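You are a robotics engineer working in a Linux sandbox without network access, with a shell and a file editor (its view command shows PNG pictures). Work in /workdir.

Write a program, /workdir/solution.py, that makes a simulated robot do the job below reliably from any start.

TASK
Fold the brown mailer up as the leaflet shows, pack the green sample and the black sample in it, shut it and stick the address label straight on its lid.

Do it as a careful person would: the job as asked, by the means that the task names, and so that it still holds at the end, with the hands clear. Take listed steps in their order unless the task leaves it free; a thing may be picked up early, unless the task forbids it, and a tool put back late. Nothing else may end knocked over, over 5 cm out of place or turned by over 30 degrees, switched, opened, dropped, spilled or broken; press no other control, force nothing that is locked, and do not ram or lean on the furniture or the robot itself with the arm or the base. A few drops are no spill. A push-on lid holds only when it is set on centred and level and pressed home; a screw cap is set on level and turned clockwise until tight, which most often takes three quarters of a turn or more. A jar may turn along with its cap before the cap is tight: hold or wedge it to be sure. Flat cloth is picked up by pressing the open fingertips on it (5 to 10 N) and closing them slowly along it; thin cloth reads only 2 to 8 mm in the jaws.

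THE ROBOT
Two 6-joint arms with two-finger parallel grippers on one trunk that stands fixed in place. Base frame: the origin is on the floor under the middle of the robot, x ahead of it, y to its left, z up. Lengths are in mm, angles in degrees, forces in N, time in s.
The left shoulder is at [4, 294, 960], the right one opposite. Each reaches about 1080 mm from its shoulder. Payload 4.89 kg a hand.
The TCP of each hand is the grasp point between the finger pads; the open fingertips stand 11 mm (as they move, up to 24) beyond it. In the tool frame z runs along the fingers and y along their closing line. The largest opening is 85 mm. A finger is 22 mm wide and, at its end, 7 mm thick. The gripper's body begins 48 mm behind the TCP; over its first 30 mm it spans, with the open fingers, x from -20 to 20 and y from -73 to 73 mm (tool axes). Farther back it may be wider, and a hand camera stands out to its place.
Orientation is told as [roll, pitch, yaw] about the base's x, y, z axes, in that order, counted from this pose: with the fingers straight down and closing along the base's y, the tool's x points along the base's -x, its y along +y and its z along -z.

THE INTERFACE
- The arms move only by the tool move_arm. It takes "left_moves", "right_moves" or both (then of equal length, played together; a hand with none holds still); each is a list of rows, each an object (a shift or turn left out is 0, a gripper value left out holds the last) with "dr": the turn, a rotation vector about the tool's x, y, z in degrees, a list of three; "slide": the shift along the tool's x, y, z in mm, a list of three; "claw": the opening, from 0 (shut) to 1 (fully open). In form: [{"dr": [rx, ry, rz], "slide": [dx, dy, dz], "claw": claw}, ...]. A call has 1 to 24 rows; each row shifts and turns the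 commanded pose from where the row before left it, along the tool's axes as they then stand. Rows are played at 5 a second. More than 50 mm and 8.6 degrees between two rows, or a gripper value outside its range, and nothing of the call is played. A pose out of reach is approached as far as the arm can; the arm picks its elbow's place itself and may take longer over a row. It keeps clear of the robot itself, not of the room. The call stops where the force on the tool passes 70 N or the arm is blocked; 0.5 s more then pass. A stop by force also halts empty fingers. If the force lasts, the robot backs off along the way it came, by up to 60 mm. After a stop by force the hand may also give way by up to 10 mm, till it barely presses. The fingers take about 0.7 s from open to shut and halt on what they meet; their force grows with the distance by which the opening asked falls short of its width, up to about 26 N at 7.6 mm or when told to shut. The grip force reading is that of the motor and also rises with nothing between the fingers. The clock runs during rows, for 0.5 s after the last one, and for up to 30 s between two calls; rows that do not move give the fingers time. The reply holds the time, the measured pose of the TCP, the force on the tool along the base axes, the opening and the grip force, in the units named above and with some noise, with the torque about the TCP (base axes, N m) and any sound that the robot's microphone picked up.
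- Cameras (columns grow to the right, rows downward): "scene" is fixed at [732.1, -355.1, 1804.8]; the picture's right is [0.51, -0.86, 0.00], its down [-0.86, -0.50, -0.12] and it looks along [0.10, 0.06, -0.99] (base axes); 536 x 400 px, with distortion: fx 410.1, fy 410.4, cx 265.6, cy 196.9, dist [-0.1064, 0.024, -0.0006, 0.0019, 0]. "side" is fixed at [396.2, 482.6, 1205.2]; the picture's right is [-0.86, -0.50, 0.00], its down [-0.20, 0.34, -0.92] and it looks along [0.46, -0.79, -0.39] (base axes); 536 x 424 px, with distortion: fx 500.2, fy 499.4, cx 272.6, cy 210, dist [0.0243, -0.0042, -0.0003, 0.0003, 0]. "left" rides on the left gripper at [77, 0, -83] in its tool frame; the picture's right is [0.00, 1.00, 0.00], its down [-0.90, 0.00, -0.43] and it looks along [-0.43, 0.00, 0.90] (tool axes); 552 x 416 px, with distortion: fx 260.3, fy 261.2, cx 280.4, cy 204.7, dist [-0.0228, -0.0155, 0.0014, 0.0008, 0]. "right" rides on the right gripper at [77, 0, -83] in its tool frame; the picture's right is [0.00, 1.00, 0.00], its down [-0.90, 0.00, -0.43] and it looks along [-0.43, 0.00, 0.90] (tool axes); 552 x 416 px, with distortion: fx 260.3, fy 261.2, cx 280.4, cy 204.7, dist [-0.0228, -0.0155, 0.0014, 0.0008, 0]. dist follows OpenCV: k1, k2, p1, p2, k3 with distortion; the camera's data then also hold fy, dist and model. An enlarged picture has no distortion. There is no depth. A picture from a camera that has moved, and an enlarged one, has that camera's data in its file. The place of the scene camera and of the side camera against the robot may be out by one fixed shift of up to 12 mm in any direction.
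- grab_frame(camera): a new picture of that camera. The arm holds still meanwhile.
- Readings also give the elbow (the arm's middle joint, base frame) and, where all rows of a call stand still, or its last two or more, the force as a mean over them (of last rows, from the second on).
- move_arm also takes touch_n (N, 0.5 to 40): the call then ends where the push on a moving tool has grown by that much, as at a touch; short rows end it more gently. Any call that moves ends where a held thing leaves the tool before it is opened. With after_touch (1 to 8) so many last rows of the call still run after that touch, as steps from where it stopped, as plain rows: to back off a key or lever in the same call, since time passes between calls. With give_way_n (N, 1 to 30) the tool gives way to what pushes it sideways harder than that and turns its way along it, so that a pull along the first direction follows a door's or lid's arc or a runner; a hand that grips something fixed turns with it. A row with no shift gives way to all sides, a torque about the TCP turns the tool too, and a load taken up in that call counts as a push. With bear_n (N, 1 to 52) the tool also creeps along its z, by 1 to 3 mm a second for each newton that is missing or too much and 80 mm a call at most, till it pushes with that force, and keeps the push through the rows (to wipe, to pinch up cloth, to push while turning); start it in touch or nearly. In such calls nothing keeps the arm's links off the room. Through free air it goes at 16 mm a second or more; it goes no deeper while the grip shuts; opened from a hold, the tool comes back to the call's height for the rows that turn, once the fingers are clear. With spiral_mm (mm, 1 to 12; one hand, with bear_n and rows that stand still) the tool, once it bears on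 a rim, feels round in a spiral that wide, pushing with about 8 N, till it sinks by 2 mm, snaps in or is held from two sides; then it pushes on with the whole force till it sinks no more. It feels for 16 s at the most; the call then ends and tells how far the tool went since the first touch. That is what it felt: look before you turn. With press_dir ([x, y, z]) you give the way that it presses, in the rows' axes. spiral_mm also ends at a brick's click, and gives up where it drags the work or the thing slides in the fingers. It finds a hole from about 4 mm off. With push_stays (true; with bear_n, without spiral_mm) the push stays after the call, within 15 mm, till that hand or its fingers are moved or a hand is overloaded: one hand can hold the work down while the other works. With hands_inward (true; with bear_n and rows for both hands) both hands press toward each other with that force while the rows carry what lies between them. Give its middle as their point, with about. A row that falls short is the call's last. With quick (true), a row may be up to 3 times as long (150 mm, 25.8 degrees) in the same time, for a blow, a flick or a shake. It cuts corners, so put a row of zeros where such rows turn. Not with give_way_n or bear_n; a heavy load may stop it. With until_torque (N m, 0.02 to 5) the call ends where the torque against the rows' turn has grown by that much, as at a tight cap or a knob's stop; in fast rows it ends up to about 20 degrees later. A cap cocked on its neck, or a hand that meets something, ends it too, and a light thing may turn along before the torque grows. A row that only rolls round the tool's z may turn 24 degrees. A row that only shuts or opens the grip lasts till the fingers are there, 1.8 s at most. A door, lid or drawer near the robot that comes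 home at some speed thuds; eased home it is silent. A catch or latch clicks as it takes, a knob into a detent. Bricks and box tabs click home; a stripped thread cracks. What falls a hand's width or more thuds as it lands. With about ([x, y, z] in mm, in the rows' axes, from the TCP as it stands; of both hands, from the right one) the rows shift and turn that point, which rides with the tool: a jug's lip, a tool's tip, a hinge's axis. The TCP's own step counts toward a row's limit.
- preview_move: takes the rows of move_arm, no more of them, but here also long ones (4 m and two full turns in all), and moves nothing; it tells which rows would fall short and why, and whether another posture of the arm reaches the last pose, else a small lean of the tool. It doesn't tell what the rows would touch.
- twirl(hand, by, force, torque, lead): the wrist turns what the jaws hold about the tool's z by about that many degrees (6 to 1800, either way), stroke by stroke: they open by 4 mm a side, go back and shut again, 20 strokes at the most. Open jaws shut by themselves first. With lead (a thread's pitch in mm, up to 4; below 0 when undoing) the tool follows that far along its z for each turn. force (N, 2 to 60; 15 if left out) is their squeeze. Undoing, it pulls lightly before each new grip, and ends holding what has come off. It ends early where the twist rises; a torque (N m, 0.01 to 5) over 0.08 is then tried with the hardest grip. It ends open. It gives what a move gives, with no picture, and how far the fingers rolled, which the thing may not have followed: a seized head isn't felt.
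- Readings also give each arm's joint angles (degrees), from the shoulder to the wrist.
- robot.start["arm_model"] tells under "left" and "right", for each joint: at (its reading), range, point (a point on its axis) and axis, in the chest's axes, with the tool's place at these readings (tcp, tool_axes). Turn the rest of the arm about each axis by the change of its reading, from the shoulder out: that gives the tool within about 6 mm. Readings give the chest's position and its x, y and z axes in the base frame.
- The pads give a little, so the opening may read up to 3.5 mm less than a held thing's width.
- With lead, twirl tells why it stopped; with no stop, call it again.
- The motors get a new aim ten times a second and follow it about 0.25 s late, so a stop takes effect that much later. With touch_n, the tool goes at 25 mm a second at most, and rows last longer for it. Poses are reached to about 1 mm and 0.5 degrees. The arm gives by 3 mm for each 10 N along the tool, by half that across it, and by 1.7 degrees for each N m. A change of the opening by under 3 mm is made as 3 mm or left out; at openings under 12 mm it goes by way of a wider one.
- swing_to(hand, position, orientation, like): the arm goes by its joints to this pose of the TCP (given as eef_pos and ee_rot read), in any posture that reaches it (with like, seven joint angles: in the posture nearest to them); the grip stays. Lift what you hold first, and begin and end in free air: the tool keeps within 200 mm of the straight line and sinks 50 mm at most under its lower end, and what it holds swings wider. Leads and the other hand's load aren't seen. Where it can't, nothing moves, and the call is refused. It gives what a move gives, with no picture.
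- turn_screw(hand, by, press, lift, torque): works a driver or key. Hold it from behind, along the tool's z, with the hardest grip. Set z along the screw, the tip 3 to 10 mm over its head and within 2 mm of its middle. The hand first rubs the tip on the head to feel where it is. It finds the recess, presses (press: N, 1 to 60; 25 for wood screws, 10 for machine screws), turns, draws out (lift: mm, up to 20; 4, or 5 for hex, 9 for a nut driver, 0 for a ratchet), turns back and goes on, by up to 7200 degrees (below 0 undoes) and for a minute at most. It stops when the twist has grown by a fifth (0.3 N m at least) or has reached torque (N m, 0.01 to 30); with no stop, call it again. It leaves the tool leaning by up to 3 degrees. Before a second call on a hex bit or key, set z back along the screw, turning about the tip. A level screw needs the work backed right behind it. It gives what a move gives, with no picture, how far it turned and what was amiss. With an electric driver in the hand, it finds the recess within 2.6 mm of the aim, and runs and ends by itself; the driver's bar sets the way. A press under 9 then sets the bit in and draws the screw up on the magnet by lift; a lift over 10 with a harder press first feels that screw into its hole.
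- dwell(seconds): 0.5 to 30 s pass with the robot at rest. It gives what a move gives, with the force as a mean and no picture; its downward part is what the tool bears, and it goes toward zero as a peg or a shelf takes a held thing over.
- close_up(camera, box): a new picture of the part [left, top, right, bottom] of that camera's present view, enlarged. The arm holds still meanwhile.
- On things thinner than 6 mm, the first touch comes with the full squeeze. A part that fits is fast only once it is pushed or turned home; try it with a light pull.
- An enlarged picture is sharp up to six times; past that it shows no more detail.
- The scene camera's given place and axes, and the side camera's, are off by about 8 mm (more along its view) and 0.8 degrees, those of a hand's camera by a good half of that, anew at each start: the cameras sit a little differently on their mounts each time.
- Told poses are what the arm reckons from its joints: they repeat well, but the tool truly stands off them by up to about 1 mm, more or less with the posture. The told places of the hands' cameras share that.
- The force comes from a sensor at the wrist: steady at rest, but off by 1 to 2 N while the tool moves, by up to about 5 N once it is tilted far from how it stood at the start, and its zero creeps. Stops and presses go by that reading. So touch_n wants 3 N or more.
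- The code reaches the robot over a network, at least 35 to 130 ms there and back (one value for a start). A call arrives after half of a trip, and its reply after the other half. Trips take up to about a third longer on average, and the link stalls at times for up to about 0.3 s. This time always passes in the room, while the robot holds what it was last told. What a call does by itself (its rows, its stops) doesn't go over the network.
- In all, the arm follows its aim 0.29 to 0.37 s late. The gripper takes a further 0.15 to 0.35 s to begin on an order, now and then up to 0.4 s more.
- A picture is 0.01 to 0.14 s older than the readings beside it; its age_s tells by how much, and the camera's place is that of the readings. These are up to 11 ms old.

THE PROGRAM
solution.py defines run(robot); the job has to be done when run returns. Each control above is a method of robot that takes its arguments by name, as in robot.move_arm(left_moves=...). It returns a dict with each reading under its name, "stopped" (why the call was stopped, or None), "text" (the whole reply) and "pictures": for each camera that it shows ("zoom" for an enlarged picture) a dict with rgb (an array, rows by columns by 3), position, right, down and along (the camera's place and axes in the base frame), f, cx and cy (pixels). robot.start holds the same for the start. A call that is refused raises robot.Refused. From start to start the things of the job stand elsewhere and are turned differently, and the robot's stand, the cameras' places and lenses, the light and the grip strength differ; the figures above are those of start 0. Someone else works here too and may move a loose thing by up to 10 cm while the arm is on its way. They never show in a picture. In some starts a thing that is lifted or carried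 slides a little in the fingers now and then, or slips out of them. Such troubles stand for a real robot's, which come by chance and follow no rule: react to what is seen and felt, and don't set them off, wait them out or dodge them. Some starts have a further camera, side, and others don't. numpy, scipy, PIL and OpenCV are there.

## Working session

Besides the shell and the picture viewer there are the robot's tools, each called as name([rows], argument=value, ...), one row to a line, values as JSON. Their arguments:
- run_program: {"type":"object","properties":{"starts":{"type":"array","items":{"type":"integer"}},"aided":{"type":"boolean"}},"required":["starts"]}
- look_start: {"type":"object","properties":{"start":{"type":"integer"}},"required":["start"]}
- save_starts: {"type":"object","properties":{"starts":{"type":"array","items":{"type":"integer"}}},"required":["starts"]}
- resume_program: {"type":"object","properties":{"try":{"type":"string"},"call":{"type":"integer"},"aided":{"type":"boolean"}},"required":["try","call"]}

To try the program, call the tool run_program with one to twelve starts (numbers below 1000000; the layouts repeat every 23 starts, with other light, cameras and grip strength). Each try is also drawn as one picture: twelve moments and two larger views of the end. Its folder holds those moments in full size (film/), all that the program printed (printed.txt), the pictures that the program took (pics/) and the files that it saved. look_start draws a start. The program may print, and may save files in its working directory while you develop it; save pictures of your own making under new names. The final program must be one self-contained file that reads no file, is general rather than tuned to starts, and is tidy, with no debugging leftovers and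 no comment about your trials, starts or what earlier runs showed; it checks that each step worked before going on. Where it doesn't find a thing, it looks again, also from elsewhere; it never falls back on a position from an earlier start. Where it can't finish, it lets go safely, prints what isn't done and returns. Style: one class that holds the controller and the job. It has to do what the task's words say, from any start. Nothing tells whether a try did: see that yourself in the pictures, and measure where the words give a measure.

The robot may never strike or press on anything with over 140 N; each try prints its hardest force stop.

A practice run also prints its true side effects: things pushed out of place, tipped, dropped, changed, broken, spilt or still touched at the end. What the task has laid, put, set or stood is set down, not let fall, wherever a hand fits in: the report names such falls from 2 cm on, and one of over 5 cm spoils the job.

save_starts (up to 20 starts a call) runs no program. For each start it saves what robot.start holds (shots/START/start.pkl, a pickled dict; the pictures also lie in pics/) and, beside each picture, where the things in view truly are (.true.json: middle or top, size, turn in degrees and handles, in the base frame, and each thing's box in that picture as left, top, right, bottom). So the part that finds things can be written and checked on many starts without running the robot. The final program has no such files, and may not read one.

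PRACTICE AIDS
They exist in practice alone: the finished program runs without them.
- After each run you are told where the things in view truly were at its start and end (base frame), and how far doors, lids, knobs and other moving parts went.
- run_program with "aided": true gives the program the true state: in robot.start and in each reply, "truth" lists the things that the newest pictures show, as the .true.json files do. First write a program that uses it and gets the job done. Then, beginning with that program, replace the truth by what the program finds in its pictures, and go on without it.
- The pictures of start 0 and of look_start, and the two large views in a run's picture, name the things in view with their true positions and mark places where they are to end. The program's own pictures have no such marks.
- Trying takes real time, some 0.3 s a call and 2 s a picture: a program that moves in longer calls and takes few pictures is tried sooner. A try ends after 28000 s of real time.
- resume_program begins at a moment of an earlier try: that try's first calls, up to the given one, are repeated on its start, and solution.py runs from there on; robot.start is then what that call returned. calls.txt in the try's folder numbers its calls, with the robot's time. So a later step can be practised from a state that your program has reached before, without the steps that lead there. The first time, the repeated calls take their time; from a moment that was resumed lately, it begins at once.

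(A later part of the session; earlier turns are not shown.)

```bash
cd /workdir && ls && wc -l src/*.py
```

```text
dev
pics
runs
shots
solution.py
src
start0
tmp
   54 src/a2_model.py
   53 src/a_head.py
  207 src/b_motion.py
  205 src/c_vision.py
  635 src/d_steps.py
   98 src/dev.py
    7 src/x.py
 1259 total
```

```bash
cd /workdir && cat src/a_head.py src/a2_model.py
```

```text
"""Folds a die-cut mailer, packs two samples in it, shuts it and sticks a label on its lid.

Lengths are in mm, angles in degrees and forces in N. The mailer's own frame has its origin
on the table under the middle of its floor, u along the front wall, v toward the lid and z up.
"""
import itertools
import re

import cv2
import numpy as np
from scipy.spatial.transform import Rotation

X, Y, Z = np.eye(3)
DOWN = np.diag([-1.0, 1.0, -1.0])
HAND = {1: "right", -1: "left"}


def sin(angle):
    return np.sin(np.radians(angle))


def cos(angle):
    return np.cos(np.radians(angle))


def wrap(angle, period=360):
    return (angle + period / 2) % period - period / 2


def unit(vector):
    return np.asarray(vector, float) / np.linalg.norm(vector)


def turn(axis, angle):
    return cv2.Rodrigues(unit(axis) * np.radians(angle))[0]


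def aim(fingers, camera_side):
    """Tool axes with the fingers along one vector and the hand camera toward the other."""
    z = unit(fingers)
    x = unit(camera_side - z * (z @ camera_side))
    return np.stack([x, np.cross(z, x), z], 1)


def lean(side, outward, forward=0, camera_side=-Y):
    """Tool axes with the fingers down, the hand leaning out to one side of the mailer and toward its front."""
    return aim(-side * X * np.tan(np.radians(outward)) + Y * np.tan(np.radians(forward)) - Z, camera_side)


def tip_length(opening):
    """How far the fingertips stand beyond the TCP."""
    return np.sqrt(57.5 ** 2 - (opening / 2 - 5.7) ** 2) - 33.4


def strip(half, near, far):
    return [(-half, near), (half, near), (half, far), (-half, far)]


def die_cut():
    """The blank: for each panel its parent, the point and axis of its hinge, and its outline."""
    tuck = [(68.5, 180.1), (68.5, 216), (64, 227), (55, 233), (45, 234.5)]
    ear = [(79.9, 45), (118, 45), (118, 83.5), (94, 98.7), (79.9, 99)]
    wing = [(72, 104), (91, 108), (108, 120), (122.7, 137), (122.7, 157), (72, 175)]
    panels = {
        "floor": (None, None, None, strip(83.3, -41.5, 41.5)),
        "front wall": ("floor", -41.5 * Y, -X, strip(79.9, -100.7, -41.5)),
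        "back wall": ("floor", 41.5 * Y, X, strip(79.9, 41.5, 100.6)),
        "lid": ("back wall", 100.6 * Y, X, strip(73, 100.6, 180.1)),
        "tuck flap": ("lid", 180.1 * Y, X, tuck + [(-u, v) for u, v in tuck[::-1]]),
    }
    for side, name in HAND.items():
        for panel, parent, hinge, outline in (
                ("front ear", "front wall", 79.9, [(u, -v) for u, v in ear]),
                ("back ear", "back wall", 79.9, ear),
                ("lid wing", "lid", 72, wing),
                ("outer wall", "floor", 83.3, [(83.3, -43.2), (142.4, -43.2), (142.4, 43.2), (83.3, 43.2)]),
                ("wall top", name + " outer wall", 142.4, [(142.4, -40), (149.1, -40), (149.1, 40), (142.4, 40)]),
                ("inner wall", name + " wall top", 149.1, [(149.1, -39.2), (207, -36.2), (207, 36.2), (149.1, 39.2)])):
            panels[f"{name} {panel}"] = (parent, side * hinge * X, -side * Y, [(side * u, v) for u, v in outline])
    return panels


def slab(length, width):
    return {"floor": (None, None, None, strip(length / 2, -width / 2, width / 2))}


def rim(outline):
    """A convex outline's corners; and points along it with the direction there and the way outward."""
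    corners = np.c_[np.array(outline, float), np.zeros(len(outline))]
    points = []
    for a, b in zip(corners, np.roll(corners, -1, 0)):
        along = unit(b - a)
        outward = np.cross(along, Z) * np.sign(np.cross(along, Z) @ (a - corners.mean(0)))
        count = int(np.linalg.norm(b - a) / 5)
        points += [(a + (b - a) * (i + 1) / (count + 1), along, outward) for i in range(count)]
    return corners, np.array(points)


SAMPLES = ("green sample", "black sample")
PANELS = {"mailer": die_cut(), "label": slab(85, 40), "feeder": slab(119, 119), **{kind: slab(80, 54) for kind in SAMPLES}}
THICKNESS = {"mailer": 2.9, "label": 0.2, "feeder": 75.0, **{kind: 17.0 for kind in SAMPLES}}
RIMS = {kind: {name: rim(panel[3]) for name, panel in panels.items()} for kind, panels in PANELS.items()}
HINGES = list(PANELS["mailer"])[1:]
POSE = {"x": 15, "y": 15, "yaw": 5}
FEEDER_HEIGHT = 75.7
WORK_Y = -150
```

```bash
cd /workdir && cat src/b_motion.py
```

```text
class MailerJob:
    """The controller and the job. A step that goes wrong raises RuntimeError; one that keeps going wrong, TimeoutError."""

    def __init__(self, robot):
        self.robot = robot
        self.reply = robot.start
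        self.command = {hand: self.measured(hand) for hand in HAND.values()}
        self.opening = {hand: min(85.0, robot.start[hand + "_opening"]) for hand in HAND.values()}
        self.clicks = 0
        self.loaded = None
        self.peeled = False
        self.table, self.edge = 730.0, 0.0
        self.grey = {}
        self.mount = {camera: np.zeros(6) for camera in ("scene", "left", "right")}
        self.shape = dict.fromkeys(HINGES, 0.0)
        self.box = dict(self.shape, kind="mailer", x=780.0, y=-300.0, z=0.0, yaw=0.0)

    # ------------------------------------------------------------------ motion

    def call(self, control, **arguments):
        reply = getattr(self.robot, control)(**arguments)
        if "left_eef_pos" in reply:
            self.reply = reply
        self.clicks += reply["text"].count("click")
        return reply

    def measured(self, hand):
        angles = Rotation.from_euler("xyz", self.reply[hand + "_ee_rot"], degrees=True)
        return np.array(self.reply[hand + "_eef_pos"], float), angles.as_matrix() @ DOWN

    def resync(self):
        """With both hands in free air, takes the poses that are read as those from which the next rows start."""
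        self.command = {hand: self.measured(hand) for hand in HAND.values()}

    def force(self, hand):
        return np.array(self.reply[hand + "_ft_force"])

    def gap(self, hand):
        return self.reply[hand + "_opening"]

    def tip(self, hand):
        place, axes = self.command[hand]
        return place + axes[:, 2] * tip_length(self.opening[hand])

    def rows(self, hand, way, step):
        """Cuts a way of (fingertip, axes, opening) into rows; None or a missing item is kept."""
        (place, axes), opening = self.command[hand], self.opening[hand]
        tip, result = self.tip(hand), []
        for point in way:
            given = tuple(point) + (None,) * (3 - len(point))
            goal = [old if new is None else new for old, new in zip((tip, axes, opening), given)]
            twist = Rotation.from_matrix(axes.T @ goal[1]).as_rotvec()
            shift = goal[0] - goal[1][:, 2] * tip_length(goal[2]) - place
            count = int(max(np.linalg.norm(shift) / step, np.degrees(np.linalg.norm(twist)) / 8) + 0.999) or 1
            for i in range(1, count + 1):
                row = {"dr": (np.degrees(twist) / count).tolist(), "slide": (axes.T @ shift / count).tolist()}
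                width = opening + (goal[2] - opening) * i / count
                if goal[2] != opening:
                    row["claw"] = float(np.clip(width / 85, 0, 1))
                place, axes = place + shift / count, axes @ cv2.Rodrigues(twist / count)[0]
                result.append((row, place, axes, width))
            tip, opening = np.array(goal[0], float), goal[2]
        return result

    def move_both(self, ways, step=40, wait=0, **options):
        """Takes the hands along their ways at once. Tells whether a touch ended the move."""
        plans = {hand: self.rows(hand, way, step) for hand, way in ways.items()}
        length = max(map(len, plans.values())) + wait
        for plan in plans.values():
            plan += [({"dr": [0, 0, 0], "slide": [0, 0, 0]},) + plan[-1][1:]] * (length - len(plan))
        for first in range(0, length, 24):
            moves = {hand + "_moves": [entry[0] for entry in plan[first:first + 24]] for hand, plan in plans.items()}
            reply = self.call("move_arm", **moves, **options)
            stop, short = reply["stopped"], "out of reach" in reply["text"]
            found = re.search(r"stopped in row (\d+)", reply["text"])
            last = first + int(found.group(1)) - 1 if stop and found else min(first + 24, length) - 1
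            for hand, plan in plans.items():
                self.command[hand] = self.measured(hand) if stop or short else plan[last][1:3]
                self.opening[hand] = plan[last][3]
            off = max(np.linalg.norm(self.command[hand][0] - plan[last][1]) for hand, plan in plans.items())
            if stop and "left the tool" in stop:
                if self.loaded:
                    self.loaded = None
                    raise RuntimeError("the load slipped out of the fingers")
            elif stop and "touch_n" in options and "blocked" not in stop:
                return True
            elif stop or off > 8:
                raise RuntimeError(stop or "a pose was out of reach")
            if stop or short and last < length - 1:
                rest = {hand: [(place + axes[:, 2] * tip_length(width), axes, width) for _, place, axes, width in plan[last:]]
                        for hand, plan in plans.items()}
                return self.move_both(rest, 45, 0, **options)
        return False

    def move(self, hand, *way, **options):
        return self.move_both({hand: way}, **options)

    def placed(self, thing, *way):
        """A way that is given in a thing's own frame, in the base frame."""
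        axes, origin = turn(Z, thing["yaw"]), np.array([thing["x"], thing["y"], self.table + thing["z"]])
        return [(origin + axes @ point[0], axes @ point[1], *point[2:]) for point in way]

    def held_as(self, hand, thing):
        """The hand's fingertip and axes in a thing's own frame."""
        origin, axes = self.placed(thing, (np.zeros(3), np.eye(3)))[0]
        return axes.T @ (self.tip(hand) - origin), axes.T @ self.command[hand][1]

    def go(self, hand, *way, **options):
        """Moves along a way in the mailer's frame, with whichever long wall is nearer taken as the front."""
        return self.move(hand, *self.placed(dict(self.box, yaw=wrap(self.box["yaw"] + 90, 180) - 90), *way), **options)

    def nudge(self, hand, shift, **options):
        return self.move(hand, (self.tip(hand) + shift,), **options)

    def grip(self, hand, opening, wait=4):
        """Sets the opening with the TCP at rest and returns the opening that is read."""
        place, axes = self.command[hand]
        self.move(hand, (place + axes[:, 2] * tip_length(opening), axes, opening), wait=wait)
        return self.gap(hand)

    def bear(self, hand, point, axes, force):
        """Holds the mailer down at a point of its frame, with the push straight down."""
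        self.go(hand, (point + 8 * Z, axes), wait=2)
        before = self.force(hand)
        self.go(hand, (point - force / 2.4 * Z - 3 * Y, axes), step=6, wait=2)
        push = self.force(hand) - before
        if push[2] < force / 3:
            raise RuntimeError("the fingers found nothing to hold down")
        self.nudge(hand, np.r_[push[:2] / 3, min(push[2] - force, 0) / 2.4], step=6, wait=2)

    @staticmethod
    def aside(hand):
        """Where a hand waits: out of the overhead view, with its camera on the workplace."""
        side = 1 if hand == "right" else -1
        return np.array([490.0, -150 - side * 235, 965]), aim([0.5, side * 0.6, -0.62], -X), 0

    def stand_aside(self):
        ways = {hand: [self.aside(hand)] for hand in HAND.values() if np.linalg.norm(self.tip(hand) - self.aside(hand)[0]) > 5}
        if ways:
            self.move_both(ways, wait=1)
        self.resync()

    def let_go(self):
        """Sets down what is carried, frees the fingers and draws both hands back."""
        def try_to(move, *arguments, **options):
            try:
                move(*arguments, **options)
            except RuntimeError as trouble:
                print(f"Drawing back: {trouble}")

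        for hand in HAND.values():
            if self.loaded == hand:
                try_to(self.nudge, hand, (self.table - self.tip(hand)[2]) * Z, touch_n=6)
                self.loaded = None
            if self.tip(hand)[2] < self.table + 200:
                if self.gap(hand) > self.opening[hand] + 1.5:
                    try_to(self.grip, hand, min(85, self.gap(hand) + 20))
                back = -180 * X if self.tip(hand)[2] < self.table - 8 else -110 * self.command[hand][1][:, 2]
                try_to(self.nudge, hand, back, step=25)
                try_to(self.nudge, hand, max(self.table + 220 - self.tip(hand)[2], 0) * Z)
        for hand in ("right", "left", "right"):
            try_to(self.move, hand, self.aside(hand)[:1], self.aside(hand))

    # ------------------------------------------------------------------ pictures

    def picture(self, camera, points=None):
        """An undistorted picture; of the scene camera, enlarged to the given points."""
        first = self.robot.start["pictures"][camera]
        height, width = first["rgb"].shape[:2]
        box = [0, 0, width - 1, height - 1]
        if points is not None:
            pixels = self.project(self.view(camera, first), points)
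            box = np.clip(np.r_[pixels.min(0), pixels.max(0)], 0, box[2:] * 2).astype(int).tolist()
        return self.develop(self.view(camera, self.call("close_up", camera=camera, box=box)["pictures"]["zoom"]))

    def view(self, camera, picture):
        return dict(camera=camera, rgb=picture["rgb"], f=picture["f"], centre=np.array([picture["cx"], picture["cy"]]),
                    position=np.array(picture["position"]), robot=self.robot_balls(),
                    axes=np.array([picture["right"], picture["down"], picture["along"]]))

    def robot_balls(self):
        """Balls (x, y, z, radius) that cover the hands and the forearms."""
        balls = []
        for hand in HAND.values():
            place, axes = self.measured(hand)
            half = max(self.gap(hand), 0) / 2
            end = tip_length(2 * half)
            local = [(0, 0, -85, 48), (0, 0, -130, 48), (0, 0, -180, 60), (0, 0, -240, 80), (45, 0, -90, 22), (77, 0, -90, 28)]
            for s in (1, -1):
                local += [(0, s * (half + 4), end - 7, 15), (0, s * (half + 6), end - 22, 16), (0, s * (half + 9), end - 38, 20),
                          (0, s * (half + 17), end - 56, 25), (0, s * (half / 2 + 32), end - 78, 27), (0, s * (half / 2 + 8), end - 68, 24)]
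            balls += [np.r_[place + axes @ ball[:3], ball[3]] for ball in np.array(local, float)]
            wrist, elbow = place - 240 * axes[:, 2], np.array(self.reply[hand + "_elbow"])
            balls += [np.r_[wrist + (elbow - wrist) * t, 125 - 50 * t] for t in (0.2, 0.4, 0.6, 0.8, 1)]
        return np.array(balls)

    def eye(self, view):
        """The camera's place and axes, corrected for the way it sits on its mount."""
        mount = self.mount[view["camera"]]
        return view["position"] + mount[:3] @ view["axes"], cv2.Rodrigues(np.radians(mount[3:]))[0] @ view["axes"]

    def project(self, view, points):
        place, axes = self.eye(view)
        local = (points - place) @ axes.T
        return view["centre"] + view["f"] * local[..., :2] / np.maximum(local[..., 2:], 1)
```

```bash
cd /workdir && cat src/c_vision.py
```

```text
    @staticmethod
    def read(image, pixels, outside=0.0):
        pixels = pixels.astype(np.float32)
        return cv2.remap(image, pixels[..., 0], pixels[..., 1], cv2.INTER_LINEAR, borderValue=(outside,) * 4)

    def clear(self, view, points):
        """Which points lie within the picture and are not hidden by the robot."""
        place, axes = self.eye(view)
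        pixels, rays = self.project(view, points), points - place
        seen = ((pixels > 3) & (pixels < np.array(view["rgb"].shape[1::-1]) - 4)).all(-1) & (rays @ axes[2] > 20)
        length = np.linalg.norm(rays, axis=-1, keepdims=True)
        balls = view["robot"][np.linalg.norm(view["robot"][:, :3] - place, axis=1) > view["robot"][:, 3] + 15]
        centres, radii = balls[:, :3] - place, balls[:, 3]
        ahead = rays / length @ centres.T
        return seen & ~((ahead > 0) & (ahead < length + radii) & ((centres ** 2).sum(1) - ahead ** 2 < radii ** 2)).any(-1)

    def before_table_front(self, view, points):
        """Which points are seen against the table's front face, which is as brown as the card."""
        place = self.eye(view)[0]
        heights = place[2] + (points[:, 2] - place[2]) * (self.edge - place[0]) / (points[:, 0] - place[0]) - self.table
        return (0 < place[0] < self.edge) & (heights > -45) & (heights < 4)

    def grid(self, xs, ys, height=0.0):
        return np.stack([*np.meshgrid(xs, ys, indexing="ij"), np.full((len(xs), len(ys)), self.table + height)], -1)

    def develop(self, view):
        """Adds the picture's warmth (log of red over blue), greenness and lightness, against the table's grey."""
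        red, green, blue = cv2.split(np.log(cv2.GaussianBlur(view["rgb"].astype(np.float32), (0, 0), 0.7) + 3))
        tones = cv2.merge([red - blue, green - red, green])
        if view["camera"] not in self.grey:
            points = self.grid(np.arange(660, 930, 10), np.arange(-700, 120, 10))
            table = self.read(tones, self.project(view, points))[self.clear(view, points)]
            self.grey[view["camera"]] = np.median(table[abs(table[:, 0] - np.percentile(table[:, 0], 30)) < 0.08], 0)
        view["warmth"], view["green"], view["light"] = cv2.split(tones - self.grey[view["camera"]])
        return view

    def tone(self, view, thing):
        """The picture as a likeness, from 0 to 1, to the thing's colour."""
        kind = thing["kind"]
        if kind not in view:
            if kind == "mailer":
                image = view["warmth"] / 0.5
            elif kind == "green sample":
                image = view["green"] / 0.45
            elif kind in ("black sample", "feeder"):
                image = -view["light"] - 2 * np.maximum(view["green"], 0) - 3 * np.maximum(view["warmth"] - 0.1, 0)
                image /= 0.55 if kind == "feeder" else 1.05
            else:
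                size = int(12 * view["f"] / np.linalg.norm(self.middle(thing) - view["position"])) * 2 + 1
                image = cv2.morphologyEx(view["light"], cv2.MORPH_CLOSE, cv2.getStructuringElement(cv2.MORPH_ELLIPSE, (size, size))) / 0.35
            view[kind] = np.clip(image, 0, 1.6 if kind == "black sample" else 1)
        return view[kind]

    def presence(self, view, thing):
        return np.clip((self.tone(view, thing) - 0.64) * 5, -1, 1)

    # ------------------------------------------------------------------ shapes
    # A thing is a dict: its kind, x, y, yaw, the height z of its underside, the angles of its hinges and maybe a pitch.

    def middle(self, thing):
        return np.array([thing["x"], thing["y"], self.table + thing["z"] + THICKNESS[thing["kind"]] / 2])

    def frames(self, thing):
        """The axes and origin of each panel's mid-plane in the base frame."""
        frames = {}
        for name, (parent, point, axis, _) in PANELS[thing["kind"]].items():
            if parent is None:
                frames[name] = turn(Z, thing["yaw"]) @ turn(Y, thing.get("pitch", 0)), self.middle(thing)
            else:
                (axes, origin), fold = frames[parent], turn(axis, thing[name])
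                frames[name] = axes @ fold, origin + axes @ (point - fold @ point)
        return frames

    def solids(self, thing):
        """The corners of each panel."""
        rims, half = RIMS[thing["kind"]], THICKNESS[thing["kind"]] / 2 * Z
        return [np.r_[rims[name][0] + half, rims[name][0] - half] @ axes.T + origin
                for name, (axes, origin) in self.frames(thing).items()]

    def rim_points(self, thing):
        """Points on the panels' rims, with the way along the rim, outward and to the upper face."""
        parts = []
        for name, (axes, origin) in self.frames(thing).items():
            part = RIMS[thing["kind"]][name][1] @ axes.T
            part[:, 0] += origin
            across = np.broadcast_to(axes[:, 2] * THICKNESS[thing["kind"]] / 2, (len(part), 1, 3))
            parts.append(np.concatenate([part, across], 1))
        return np.concatenate(parts)

    @staticmethod
    def paint(polygons, shape):
        mask = np.zeros(shape, np.uint8)
        for polygon in polygons:
            cv2.fillConvexPoly(mask, cv2.convexHull(np.clip(polygon * 16, -1e6, 1e6).astype(np.int32)), 1, shift=4)
        return mask

    def outline(self, view, thing, reach):
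        """The rim points on the thing's outline in a picture: their index, face, pixel and outward normal,
        how far along that normal (within reach, in pixels) the picture has an edge, and whether it has one."""
        points, along, outward, across = self.rim_points(thing).transpose(1, 0, 2)
        middle = self.project(view, points)
        tangent = self.project(view, points + along) - middle
        normals = tangent[:, ::-1] * (1, -1) / (np.linalg.norm(tangent, axis=1, keepdims=True) + 1e-9)
        normals *= np.sign(((self.project(view, points + outward) - middle) * normals).sum(1, keepdims=True))
        face = np.sign(((self.project(view, points + across) - middle) * normals).sum(1, keepdims=True))
        pixels = self.project(view, points + face * across)
        mask = self.paint([self.project(view, solid) * 2 for solid in self.solids(thing)], np.array(view["rgb"].shape[:2]) * 2)
        cover = self.read(mask, 2 * (pixels[:, None] + np.c_[[-2, 1, 2.5, 4, reach / 2 + 4]] * normals[:, None]))
        free = self.clear(view, points) & ~self.before_table_front(view, points)
        index = np.flatnonzero((cover[:, 0] > 0) & (cover[:, 1:].max(1) == 0) & free)
        offsets, fall = self.steps_down(self.tone(view, thing), pixels, normals, reach)
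        return index, face[index], pixels[index], normals[index], offsets[index], fall[index] > 0.2

    def steps_down(self, image, pixels, normals, reach):
        """Where an image falls most along each normal within reach, and by how much."""
        offsets = np.arange(-reach - 3, reach + 3.1, 0.5)
        profile = self.read(image, pixels[:, None] + offsets[:, None] * normals[:, None], np.nan)
        fall = cv2.filter2D(np.nan_to_num(profile), -1, np.float32([[1] * 6 + [0] + [-1] * 6]) / 6)[:, 6:-6]
        best = np.clip((fall * (1 - 0.3 * (offsets[6:-6] / reach) ** 2)).argmax(1), 1, fall.shape[1] - 2)
        before, peak, after = (fall[np.arange(len(best)), best + i] for i in (-1, 0, 1))
        fine = np.clip(0.5 * (after - before) / np.maximum(2 * peak - before - after, 1e-6), -1, 1)
        return (best + fine) / 2 - reach, np.where(np.isnan(profile).any(1), 0, peak)

    def match(self, views, thing, within=2.0):
        """The share of the thing's visible outline that the pictures bear out."""
        edges = [self.outline(view, thing, within + 3)[4:] for view in views]
        return sum((found & (abs(offsets) < within)).sum() for offsets, found in edges) / max(sum(len(e[0]) for e in edges), 1)

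    def cover(self, views, thing):
        """The area in which the thing would cover its own colour, less that in which it would cover another."""
        solids, area = self.solids(thing), 0.0
        for view in views:
            mask = self.paint([self.project(view, solid) for solid in solids], view["rgb"].shape[:2])
            scale = (self.middle(thing) - view["position"]) @ view["axes"][2] / view["f"]
            area += self.presence(view, thing)[mask > 0].sum() * scale ** 2
        return area

    def fit(self, views, thing, spread, mounts=()):
        """Fits the outline to the pictures. Spread gives the free items and how far each may be off;
        mounts names the cameras whose seats on their mounts are fitted too."""
        thing, keys = dict(thing), list(spread)
        sigma = np.r_[list(spread.values()), [8, 8, 8, 0.8, 0.8, 0.8] * len(mounts)]

        def get():
            return np.concatenate([[thing[key] for key in keys], *(self.mount[camera] for camera in mounts)])

        def put(values):
            thing.update(zip(keys, values))
            self.mount.update(zip(mounts, values[len(keys):].reshape(-1, 6)))

        def pixels(edges):
            points = self.rim_points(thing)
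            return np.concatenate([self.project(view, points[index, 0] + face * points[index, 3])
                                   for view, (index, face, *_) in zip(views, edges)])

        prior = np.r_[get()[:len(keys)], np.zeros(6 * len(mounts))]
        for reach in (14, 14, 9, 6, 4, 3, 3):
            edges = [self.outline(view, thing, reach) for view in views]
            start, normals, offsets, found = (np.concatenate([edge[i] for edge in edges]) for i in (2, 3, 4, 5))
            values, slopes = get(), []
            for change in np.eye(len(values)) * 0.05:
                put(values + change)
                slopes.append(((pixels(edges) - start) * normals).sum(1) / 0.05)
            slopes, step = np.array(slopes).T, np.zeros(len(values))
            for scale in (reach, reach / 2, reach / 4, reach / 4):
                weight = found / (1 + ((offsets - slopes @ step) / scale) ** 2) ** 2 / 4
                step = np.linalg.solve(slopes.T * weight @ slopes + np.diag(sigma ** -2),
                                       slopes.T * weight @ offsets + (prior - values) / sigma ** 2)
            put(values + step)
        return thing

    def search(self, view, thing, radius, span):
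        """The thing, shifted within radius and turned within span to where it best covers its colour in a picture."""
        cell, half, border = {"mailer": (4, 68, 9), "feeder": (4, 34, 9)}.get(thing["kind"], (2, 34, 13))
        steps = cell * np.arange(-half - radius // cell, half + radius // cell + 1)
        points = self.grid(thing["x"] + steps, thing["y"] + steps, thing["z"])
        seen = self.read(self.presence(view, thing), self.project(view, points)) * self.clear(view, points)
        if thing["kind"] != "mailer":
            seen[points[..., 0] < self.edge - 30] = -1
        eye, best = self.eye(view)[0], (-np.inf,)
        for yaw in thing["yaw"] + np.arange(-span, span + 1, 4):
            shadows = [eye + (solid - eye) * (eye[2] - points[0, 0, 2]) / (eye[2] - solid[:, 2:])
                       for solid in self.solids({**thing, "yaw": yaw})]
            mask = self.paint([((s[:, :2] - (thing["x"], thing["y"])) / cell + half)[:, ::-1] for s in shadows], (2 * half + 1,) * 2)
            ring = cv2.dilate(mask, np.ones((border, border), np.uint8)) - mask
            score = cv2.matchTemplate(seen.astype(np.float32), mask.astype(np.float32) - ring, cv2.TM_CCORR)
            i, j = np.unravel_index(score.argmax(), score.shape)
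            best = max(best, (score[i, j], *points[i + half, j + half, :2], yaw))
        return {**thing, "x": best[1], "y": best[2], "yaw": best[3]}

    def front_edge(self, views):
        """The x at which the table's grey begins, before the workplace."""
        xs = np.arange(480.0, 780)
        points, profiles = self.grid(xs, WORK_Y + np.arange(-200, 200, 5)), []
        for view in views:
            pixels = self.project(view, points)
            blank = self.paint([self.project(view, solid) for solid in self.solids(self.box)], view["rgb"].shape[:2])
            free = self.clear(view, points) & (self.read(cv2.dilate(blank, np.ones((7, 7), np.uint8)), pixels) == 0)
            profiles.append(np.ma.masked_array(np.clip(self.read(view["warmth"], pixels), 0, 0.5), ~free))
        profile = np.ma.median(np.ma.concatenate(profiles, 1), 1).filled(0)
        fall = np.convolve(profile, [-1] * 6 + [0] + [1] * 6, "valid") / 6
        if fall.max() < 0.1:
            raise RuntimeError("the table's edge isn't to be seen")
        return xs[6 + fall.argmax()]
```

```bash
cd /workdir && sed -n 1,320p src/d_steps.py
```

```text
    # ------------------------------------------------------------------ finding things

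    def overhead(self, thing, margin):
        corners = np.concatenate(self.solids(thing))
        return self.picture("scene", np.concatenate([corners + margin * way for way in (X, -X, Y, -Y)]))

    def views(self, thing, margin=40):
        return [self.overhead(thing, margin), self.picture("left"), self.picture("right")]

    def whole_table(self, camera="scene"):
        return self.picture(camera, self.grid([520, 1060], [-880, 240]).reshape(4, 3) if camera == "scene" else None)

    def find(self, guess, radius, span, least=0.75):
        """Looks for a thing about a guess: from above, then with the hands' cameras."""
        self.stand_aside()
        for camera in ("scene", "left", "right", "scene"):
            view = self.whole_table(camera)
            thing = self.fit([view], self.search(view, guess, radius, span), POSE)
            if self.match([view], thing) > least and self.cover([view], thing) > 500:
                return thing
        raise RuntimeError(f"the {guess['kind']} isn't to be seen")

    def find_sample(self, kind):
        return self.find(dict(kind=kind, x=820, y=-80, z=0, yaw=0), 320, 90)

    def find_label(self):
        feeder = self.find(dict(kind="feeder", x=860, y=-650, z=0, yaw=0), 280, 44, 0.5)
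        label = self.find(dict(feeder, kind="label", z=FEEDER_HEIGHT), 80, 90)
        if turn(Z, label["yaw"])[:, 1] @ (self.middle(feeder) - self.middle(label)) < 0:
            label["yaw"] += 180
        return label

    def settle(self, views, box, doubts):
        """Fits the mailer. Doubts gives hinges that may stand anywhere from their last angle to a new one."""
        choices = [dict(zip(doubts, angles)) for angles in itertools.product(
            *(np.linspace(self.shape[name], angle, 7 if len(doubts) < 3 else 3) for name, angle in doubts.items()))]
        for spread in (POSE, {**POSE, **{name: 10 if name in doubts or "lid" in name else 4 for name in HINGES}}):
            box = max(({**box, **angles} for angles in choices), key=lambda choice: self.cover(views, choice) + sum(choice[name] for name in doubts))
            box = self.fit(views, box, spread)
        return box

    def locate(self, doubts=()):
        """Finds the mailer's place and the angles of its hinges, with the hands aside."""
        self.stand_aside()
        doubts, guess = dict(doubts), {**self.box, **self.shape, "lid": self.box["lid"], "tuck flap": self.box["tuck flap"]}
        views = self.views({**guess, **doubts})
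        box = self.settle(views, guess, doubts)
        if self.match(views, box) < 0.7:
            views[0] = self.whole_table()
            span = 180 if self.shape["front wall"] < 45 else 44
            found = [self.search(views[0], {**guess, **angles}, 400, span) for angles in ({}, doubts)]
            box = max([box] + [self.settle(views, choice, doubts) for choice in found], key=lambda choice: self.cover(views, choice))
            views[0] = self.overhead(box, 40)
            box = self.settle(views, {**box, **self.shape}, doubts)
            if self.match(views, box) < 0.45:
                raise RuntimeError("the mailer isn't to be made out")
        self.box = box

    def confirm(self):
        """With a hand about to touch the mailer, checks that it still lies where it was seen."""
        self.resync()
        views = self.views(self.box)
        seen = self.fit(views, self.box, POSE)
        if self.match(views, seen) < 0.45 or np.linalg.norm(self.middle(seen) - self.middle(self.box)) > 8:
            raise RuntimeError("the mailer has been moved")

    def calibrate(self):
        """Looks at the flat blank from several ways to find how the cameras sit, and where the table ends."""
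        views = self.views(self.box)
        target = self.placed(self.box, (40 * Y, DOWN))[0][0]
        near, far = ((5, 180, -50), (30, 180, 0), (25, 145, 50)), ((45, 230, -50), (50, 215, 0), (45, 240, 50))
        for side in HAND:
            for tilt, bearing, roll in far if self.strain(HAND[side], target, DOWN) else near:
                toward = -np.array([sin(tilt) * cos(bearing), side * sin(tilt) * sin(bearing), cos(tilt)])
                self.move(HAND[side], (target - 250 * toward, aim(toward, -X) @ turn(Z, side * roll)), wait=1)
                views.append(self.picture(HAND[side]))
            self.stand_aside()
        before = dict(self.mount)
        for _ in range(2):
            self.box = self.fit(views, self.box, {**POSE, "back wall": 1, "lid": 1}, list(self.mount))
        if min(self.match([view], self.box) for view in views) < 0.7:
            self.mount = before
            raise RuntimeError("the pictures of the blank don't agree")
        self.edge = self.front_edge(views[1:])

    # ------------------------------------------------------------------ trying and checking

    def attempt(self, name, action, done, look):
        """Acts and looks until a step is done."""
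        for _ in range(4):
            if done():
                return
            try:
                action()
            except RuntimeError as trouble:
                print(f"{name}: {trouble}")
                self.let_go()
            look()
        if not done():
            raise TimeoutError(f"{name} failed four times")

    def insist(self, name, action):
        """Repeats an action that checks itself until it goes through."""
        outcome = []
        self.attempt(name, lambda: outcome.append(action()), lambda: outcome, lambda: None)

    def fold(self, action, angles, slack, tabs=0):
        """Acts until the hinges are seen to stand at their angles, or at most slack short of them, and the tabs have clicked."""
        def done():
            return self.clicks >= clicks and all(self.box[name] > angle - slack for name, angle in angles.items())

        clicks = self.clicks + tabs
        self.attempt("Folding the " + " and ".join(angles), action, done, lambda: self.locate(angles))
        self.shape.update(angles)

    # ------------------------------------------------------------------ moving the mailer

    def bring(self, depth, yaw, slack):
        """Brings the middle of the mailer's floor to the workplace, a depth behind the table's edge."""
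        def there():
            return (abs(self.box["x"] - self.edge - depth) < slack and abs(self.box["y"] - WORK_Y) < 20 + slack
                    and abs(wrap(self.box["yaw"] - yaw)) < 3 + slack / 3)

        moves = (("back wall", self.steer), ("front wall", self.swivel), ("left inner wall", self.slide))
        move = next((move for hinge, move in moves if self.shape[hinge] < 45), self.carry)
        self.attempt("Moving the mailer", lambda: move(self.edge + depth, yaw), there, self.locate)

    def steer(self, x, yaw):
        """Slides the blank with the open fingers astride an inner wall and their tips on the table. They don't
        squeeze it: they take it along only while they turn it, so it is turned all the way."""
        def astride(side, z, opening, twist=0):
            return (side * 177, 0, z), turn(Z, twist) @ aim(-Z, -side * X), opening

        def awkward(side):
            tip, axes, _ = self.placed(box, astride(side, 0, 85))[0]
            leftward = 1 if box["y"] < WORK_Y - 40 else -1
            return self.strain("right", tip, axes) + 5 * max(self.edge + 5 - tip[0], 0) - leftward * tip[1] / 6 - tip[0] / 16

        def sweep(grasp, start, end):
            count = int(max(abs(end[2] - start[2]) / 3, np.hypot(end[0] - start[0], end[1] - start[1]) / 8)) + 2
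            poses = [dict(box, x=pose[0], y=pose[1], yaw=pose[2] + offset) for pose in np.linspace(start, end, count)]
            self.box = poses[-1]
            self.move("right", *(self.placed(pose, grasp)[0] for pose in poses), step=30, wait=1)

        box = dict(self.box)
        side = min((1, -1), key=awkward)
        bearing, goal = wrap(box["yaw"] + 90 - 90 * side), wrap(yaw + 90 - 90 * side)
        offset, first, last = box["yaw"] - bearing, -1 if bearing > -20 else 1, np.sign(goal)
        self.move("right", *self.placed(box, astride(side, 130, 85), astride(side, 40, 85)), wait=1)
        self.confirm()
        self.move("right", *self.placed(box, astride(side, 10, 85)), wait=1)
        if not self.move("right", *self.placed(box, astride(side, -8, 85)), step=3, touch_n=6) or self.tip("right")[2] > self.table + 2:
            raise RuntimeError("the fingers didn't come down on the table beside the blank")
        self.table = self.tip("right")[2]
        self.move("right", *self.placed(box, astride(side, 1, 80)), wait=4)
        self.move("right", *self.placed(box, astride(side, -2.2, 80)), wait=1)
        turned = box["x"], box["y"], np.clip(bearing, -85, 85) + 8 * first
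        arrived = x, WORK_Y, np.clip(turned[2] + first * max(15, 0.3 * np.hypot(x - box["x"], WORK_Y - box["y"])), -50, 50)
        sweep(astride(side, -2.2, 80, 10 * first), (box["x"], box["y"], bearing), turned)
        sweep(astride(side, -2.2, 80, 10 * first), turned, arrived)
        sweep(astride(side, -2.2, 80, 10 * last), arrived, (x, WORK_Y, goal - 30 * last))
        views = self.views(self.box, 80)[:2]
        seen = self.fit(views, self.search(views[0], self.box, 40, 12), POSE)
        point, axes = self.held_as("right", seen)
        if self.match(views, seen) < 0.5 or abs(point[1]) > 12 or side * point[0] > 205:
            raise RuntimeError("the blank didn't follow the fingers")
        sweep((point, axes), (seen["x"], seen["y"], seen["yaw"] - offset), (x, WORK_Y, goal))
        self.move("right", *self.placed(self.box, (point + 4 * Z, turn(Z, -6 * last) @ axes, 85)), wait=3)
        self.nudge("right", 130 * Z)

    def swivel(self, x, yaw):
        """Turns the blank by its standing tuck flap. While it turns it slides easily, so the creases don't give."""
        frame, origin = self.frames(self.box)["tuck flap"]
        point, axes = origin + 200 * frame[:, 1], aim(-frame[:, 1], -frame[:, 0])
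        self.move("right", (self.aside("right")[0] + 60 * Z,), (point - 75 * axes[:, 2], axes, 60), wait=1)
        self.confirm()
        self.move("right", (point, axes), (point, axes, 30), (point, axes, 0), step=25, wait=5)
        if not 0.8 < self.gap("right") < 6:
            raise RuntimeError("the fingers missed the tuck flap")
        grasp, start = self.held_as("right", self.box), (self.box["x"], self.box["y"], wrap(self.box["yaw"]))
        poses = np.r_[np.linspace(start, (x, WORK_Y, yaw + 35), 20), np.linspace((x, WORK_Y, yaw + 35), (x, WORK_Y, yaw), 8)]
        self.box = dict(self.box, x=x, y=WORK_Y, yaw=yaw)
        self.move("right", *(self.placed(dict(self.box, x=pose[0], y=pose[1], yaw=pose[2]), grasp)[0] for pose in poses), wait=1)
        self.move("right", (None, None, 40), wait=4)
        self.nudge("right", -75 * self.command["right"][1][:, 2])
        self.nudge("right", (-120, -150, 0))

    def seize(self, side):
        """Takes the front wall from above, with the hand that leaves one side free."""
        hand, axes, point = HAND[-side], lean(-side, 22, 0, -side * X), np.array([-side * 10, -41.5, 30])
        self.go(hand, (point - 110 * axes[:, 2] - 5 * Y, axes, 50), wait=1)
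        self.confirm()
        self.go(hand, (point - 5 * Y, axes), step=30)
        self.go(hand, (point - 5 * Y, axes, 20), (point, axes, 0), wait=5)
        if not 0.8 < self.gap(hand) < 6:
            raise RuntimeError("the fingers missed the front wall")

    def unseize(self, side):
        hand = HAND[-side]
        self.move(hand, (None, None, 30), wait=4)
        self.nudge(hand, -110 * self.command[hand][1][:, 2])

    def slide(self, x, yaw):
        side = 1 if self.box["y"] > WORK_Y - 50 else -1
        self.seize(side)
        grasp = self.held_as(HAND[-side], self.box)
        self.box = dict(self.box, x=x, y=WORK_Y, yaw=yaw)
        self.move(HAND[-side], *self.placed(self.box, grasp), step=10, wait=1)
        self.unseize(side)

    def carry(self, x, yaw):
        """Slides the finished tray between the shut fingers of both hands."""
        def ends(box, *points):
            return {HAND[side]: self.placed(box, *(((side * u, 0, z), lean(side, 50), 0) for u, z in points)) for side in HAND}

        self.move_both(ends(self.box, (165, 120)), wait=1)
        self.confirm()
        self.move_both(ends(self.box, (105, 30)), step=25)
        self.move_both(ends(self.box, (87, 30)), step=4, wait=2)
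        poses = np.linspace((self.box["x"], self.box["y"], wrap(self.box["yaw"])), (x, WORK_Y, yaw), 18)
        stages = [ends(dict(self.box, x=pose[0], y=pose[1], yaw=pose[2]), (87, 30)) for pose in poses]
        self.box = dict(self.box, x=x, y=WORK_Y, yaw=yaw)
        self.move_both({hand: [stage[hand][0] for stage in stages] for hand in HAND.values()}, wait=1)
        self.move_both(ends(self.box, (100, 30)), step=4)
        self.move_both(ends(self.box, (165, 120)))

    # ------------------------------------------------------------------ folding the tray

    def raise_wall(self, depth, yaw):
        """Lifts the long wall that overhangs the table's edge and bends it well over, so that it springs back upright."""
        def under(angle):
            pitch = np.clip(angle - 32, 15, 78)
            axes = aim(cos(pitch) * Y - sin(pitch) * Z, -sin(pitch) * Y - cos(pitch) * Z)
            return (50, -41.5, 1.45) + turn(X, -angle) @ (0, -47, -1.45) + 11 * axes[:, 0], axes, 0

        self.bring(depth, yaw, 11)
        holder, spot = lean(1, 40), np.array([128.3, 13.5, 7.7])
        self.go("right", (spot + 100 * Z, holder, 0), (spot + 40 * Z, holder), wait=1)
        self.confirm()
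        self.bear("right", spot, holder, 38)
        start, axes, _ = under(0)
        round_lid = [(-250, -20, 120), (-250, -10, -95), (0, -10, -95)]
        self.go("left", *((start + shift, axes, 0) for shift in (round_lid if yaw > 0 else [(0, -40, 120), (0, -35, -15), (0, 0, -15)])))
        self.go("left", (start - 10 * Z, axes), under(0), step=15)
        self.go("left", *map(under, np.linspace(0, 135, 21)[1:]), wait=2)
        before = self.force("left")
        for angle in range(140, 165, 4):
            self.go("left", under(angle), wait=2)
            if np.linalg.norm(self.force("left") - before) > 7:
                break
        self.call("dwell", seconds=6)
        end, axes, _ = under(80)
        self.go("left", *map(under, np.linspace(angle, 80, 10)[1:]), (end + (0, -60, 40), axes), (end + (-200, -100, 120), axes))
        self.go("right", (spot + 10 * Z, holder), (spot + (60, 0, 80), holder), step=20)

    def hold_floor(self, side):
        hand, axes, spot = HAND[-side], lean(-side, 12, 10), np.array([-side * 5, 4, 4.5])
        self.go(hand, ((-side * 120, -40, 150), axes, 0), (spot - 90 * axes[:, 2], axes), wait=1)
        self.confirm()
        self.bear(hand, spot, axes, 32)

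    def unhold_floor(self, side):
        axes, spot = lean(-side, 12, 10), np.array([-side * 5, 4, 4.5])
        self.go(HAND[-side], (spot - 10 * axes[:, 2], axes), (spot - 100 * axes[:, 2], axes), ((-side * 170, -40, 150), axes), step=25)

    @staticmethod
    def behind_flap(side, toward, angle, radius):
        """Where the shut fingertips stand, from a flap's upright hinge, to push it round by an angle."""
        along, across = np.array([[side * cos(angle), toward * sin(angle), 0], [-side * sin(angle), toward * cos(angle), 0]])
        return radius * along - across * (1.45 + 5 * abs(sin(angle)) + 11 * abs(cos(angle)))

    def push_ears(self, side):
        hand, axes = HAND[side], lean(side, 48)
        for toward in (1, -1):
            def push(angle):
                point = (side * 79.9, -toward * 45, 13.5) + self.behind_flap(side, toward, angle, 27)
                return point, lean(side, 48, 0 if toward > 0 else np.interp(angle, [45, 120], [0, 8]))

            self.go(hand, ((side * 175, -toward * 73, 60), axes, 0), ((side * 135, -toward * 73, 16), axes),
                    (push(0)[0] - toward * 15 * Y, axes))
            self.go(hand, *map(push, np.linspace(0, 158, 12)), wait=12)
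            self.go(hand, *map(push, (135, 110, 90, 70)), ((side * 140, -toward * 21, 25), axes), ((side * 175, -toward * 21, 60), axes))
        self.go(hand, ((side * 200, -40, 120), axes))

    def fold_ears(self, side):
        self.bring(20, -90, 4)
        self.hold_floor(side)
        self.push_ears(side)
        self.unhold_floor(side)

    def raise_outer_wall(self, side):
        """Lifts a side wall by the corner that overhangs the table's edge; an ear that is in its way is folded again."""
        hand, axes = HAND[side], lean(side, 0, 50, -Z)

        def under(angle):
            return np.array([side * (83.3 + 46 * cos(angle) + 9 * sin(angle)), -34, 1.45 + 46 * sin(angle) - 13 * cos(angle)]), axes

        self.bring(20, -90, 4)
        self.hold_floor(side)
        below = [((side * 150, -80, 90), axes, 0), ((side * 135, -70, -28), axes), ((side * 130, -34, -28), axes)]
        self.go(hand, *below, wait=1)
        if self.go(hand, *map(under, np.linspace(0, 50, 7)), step=12, touch_n=9):
            self.go(hand, *below[::-1], step=20)
            self.push_ears(side)
        else:
            self.go(hand, *map(under, np.linspace(57, 84, 4)), step=12, wait=8)
            self.go(hand, *map(under, (70, 55, 40)), (under(38)[0] - 40 * Y, axes), ((side * 200, -80, 100), axes), step=25)
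        self.unhold_floor(side)

    def roll_inner_wall(self, side):
        """One finger keeps the side wall upright while the other rolls its inner half over the ears and down,
        till the tab clicks. The hand leans toward the front, which keeps its body off the standing lid."""
        hand, across = HAND[side], Y + 0.19 * Z

        def astride(outside, inside):
            outside, inside = (np.array([side * u, -2 - across[2] * z, z]) for u, z in (outside, inside))
            return (outside + inside) / 2, aim(side * np.cross(across, outside - inside), -across), np.linalg.norm(outside - inside)

        self.bring(60, -90, 12)
```

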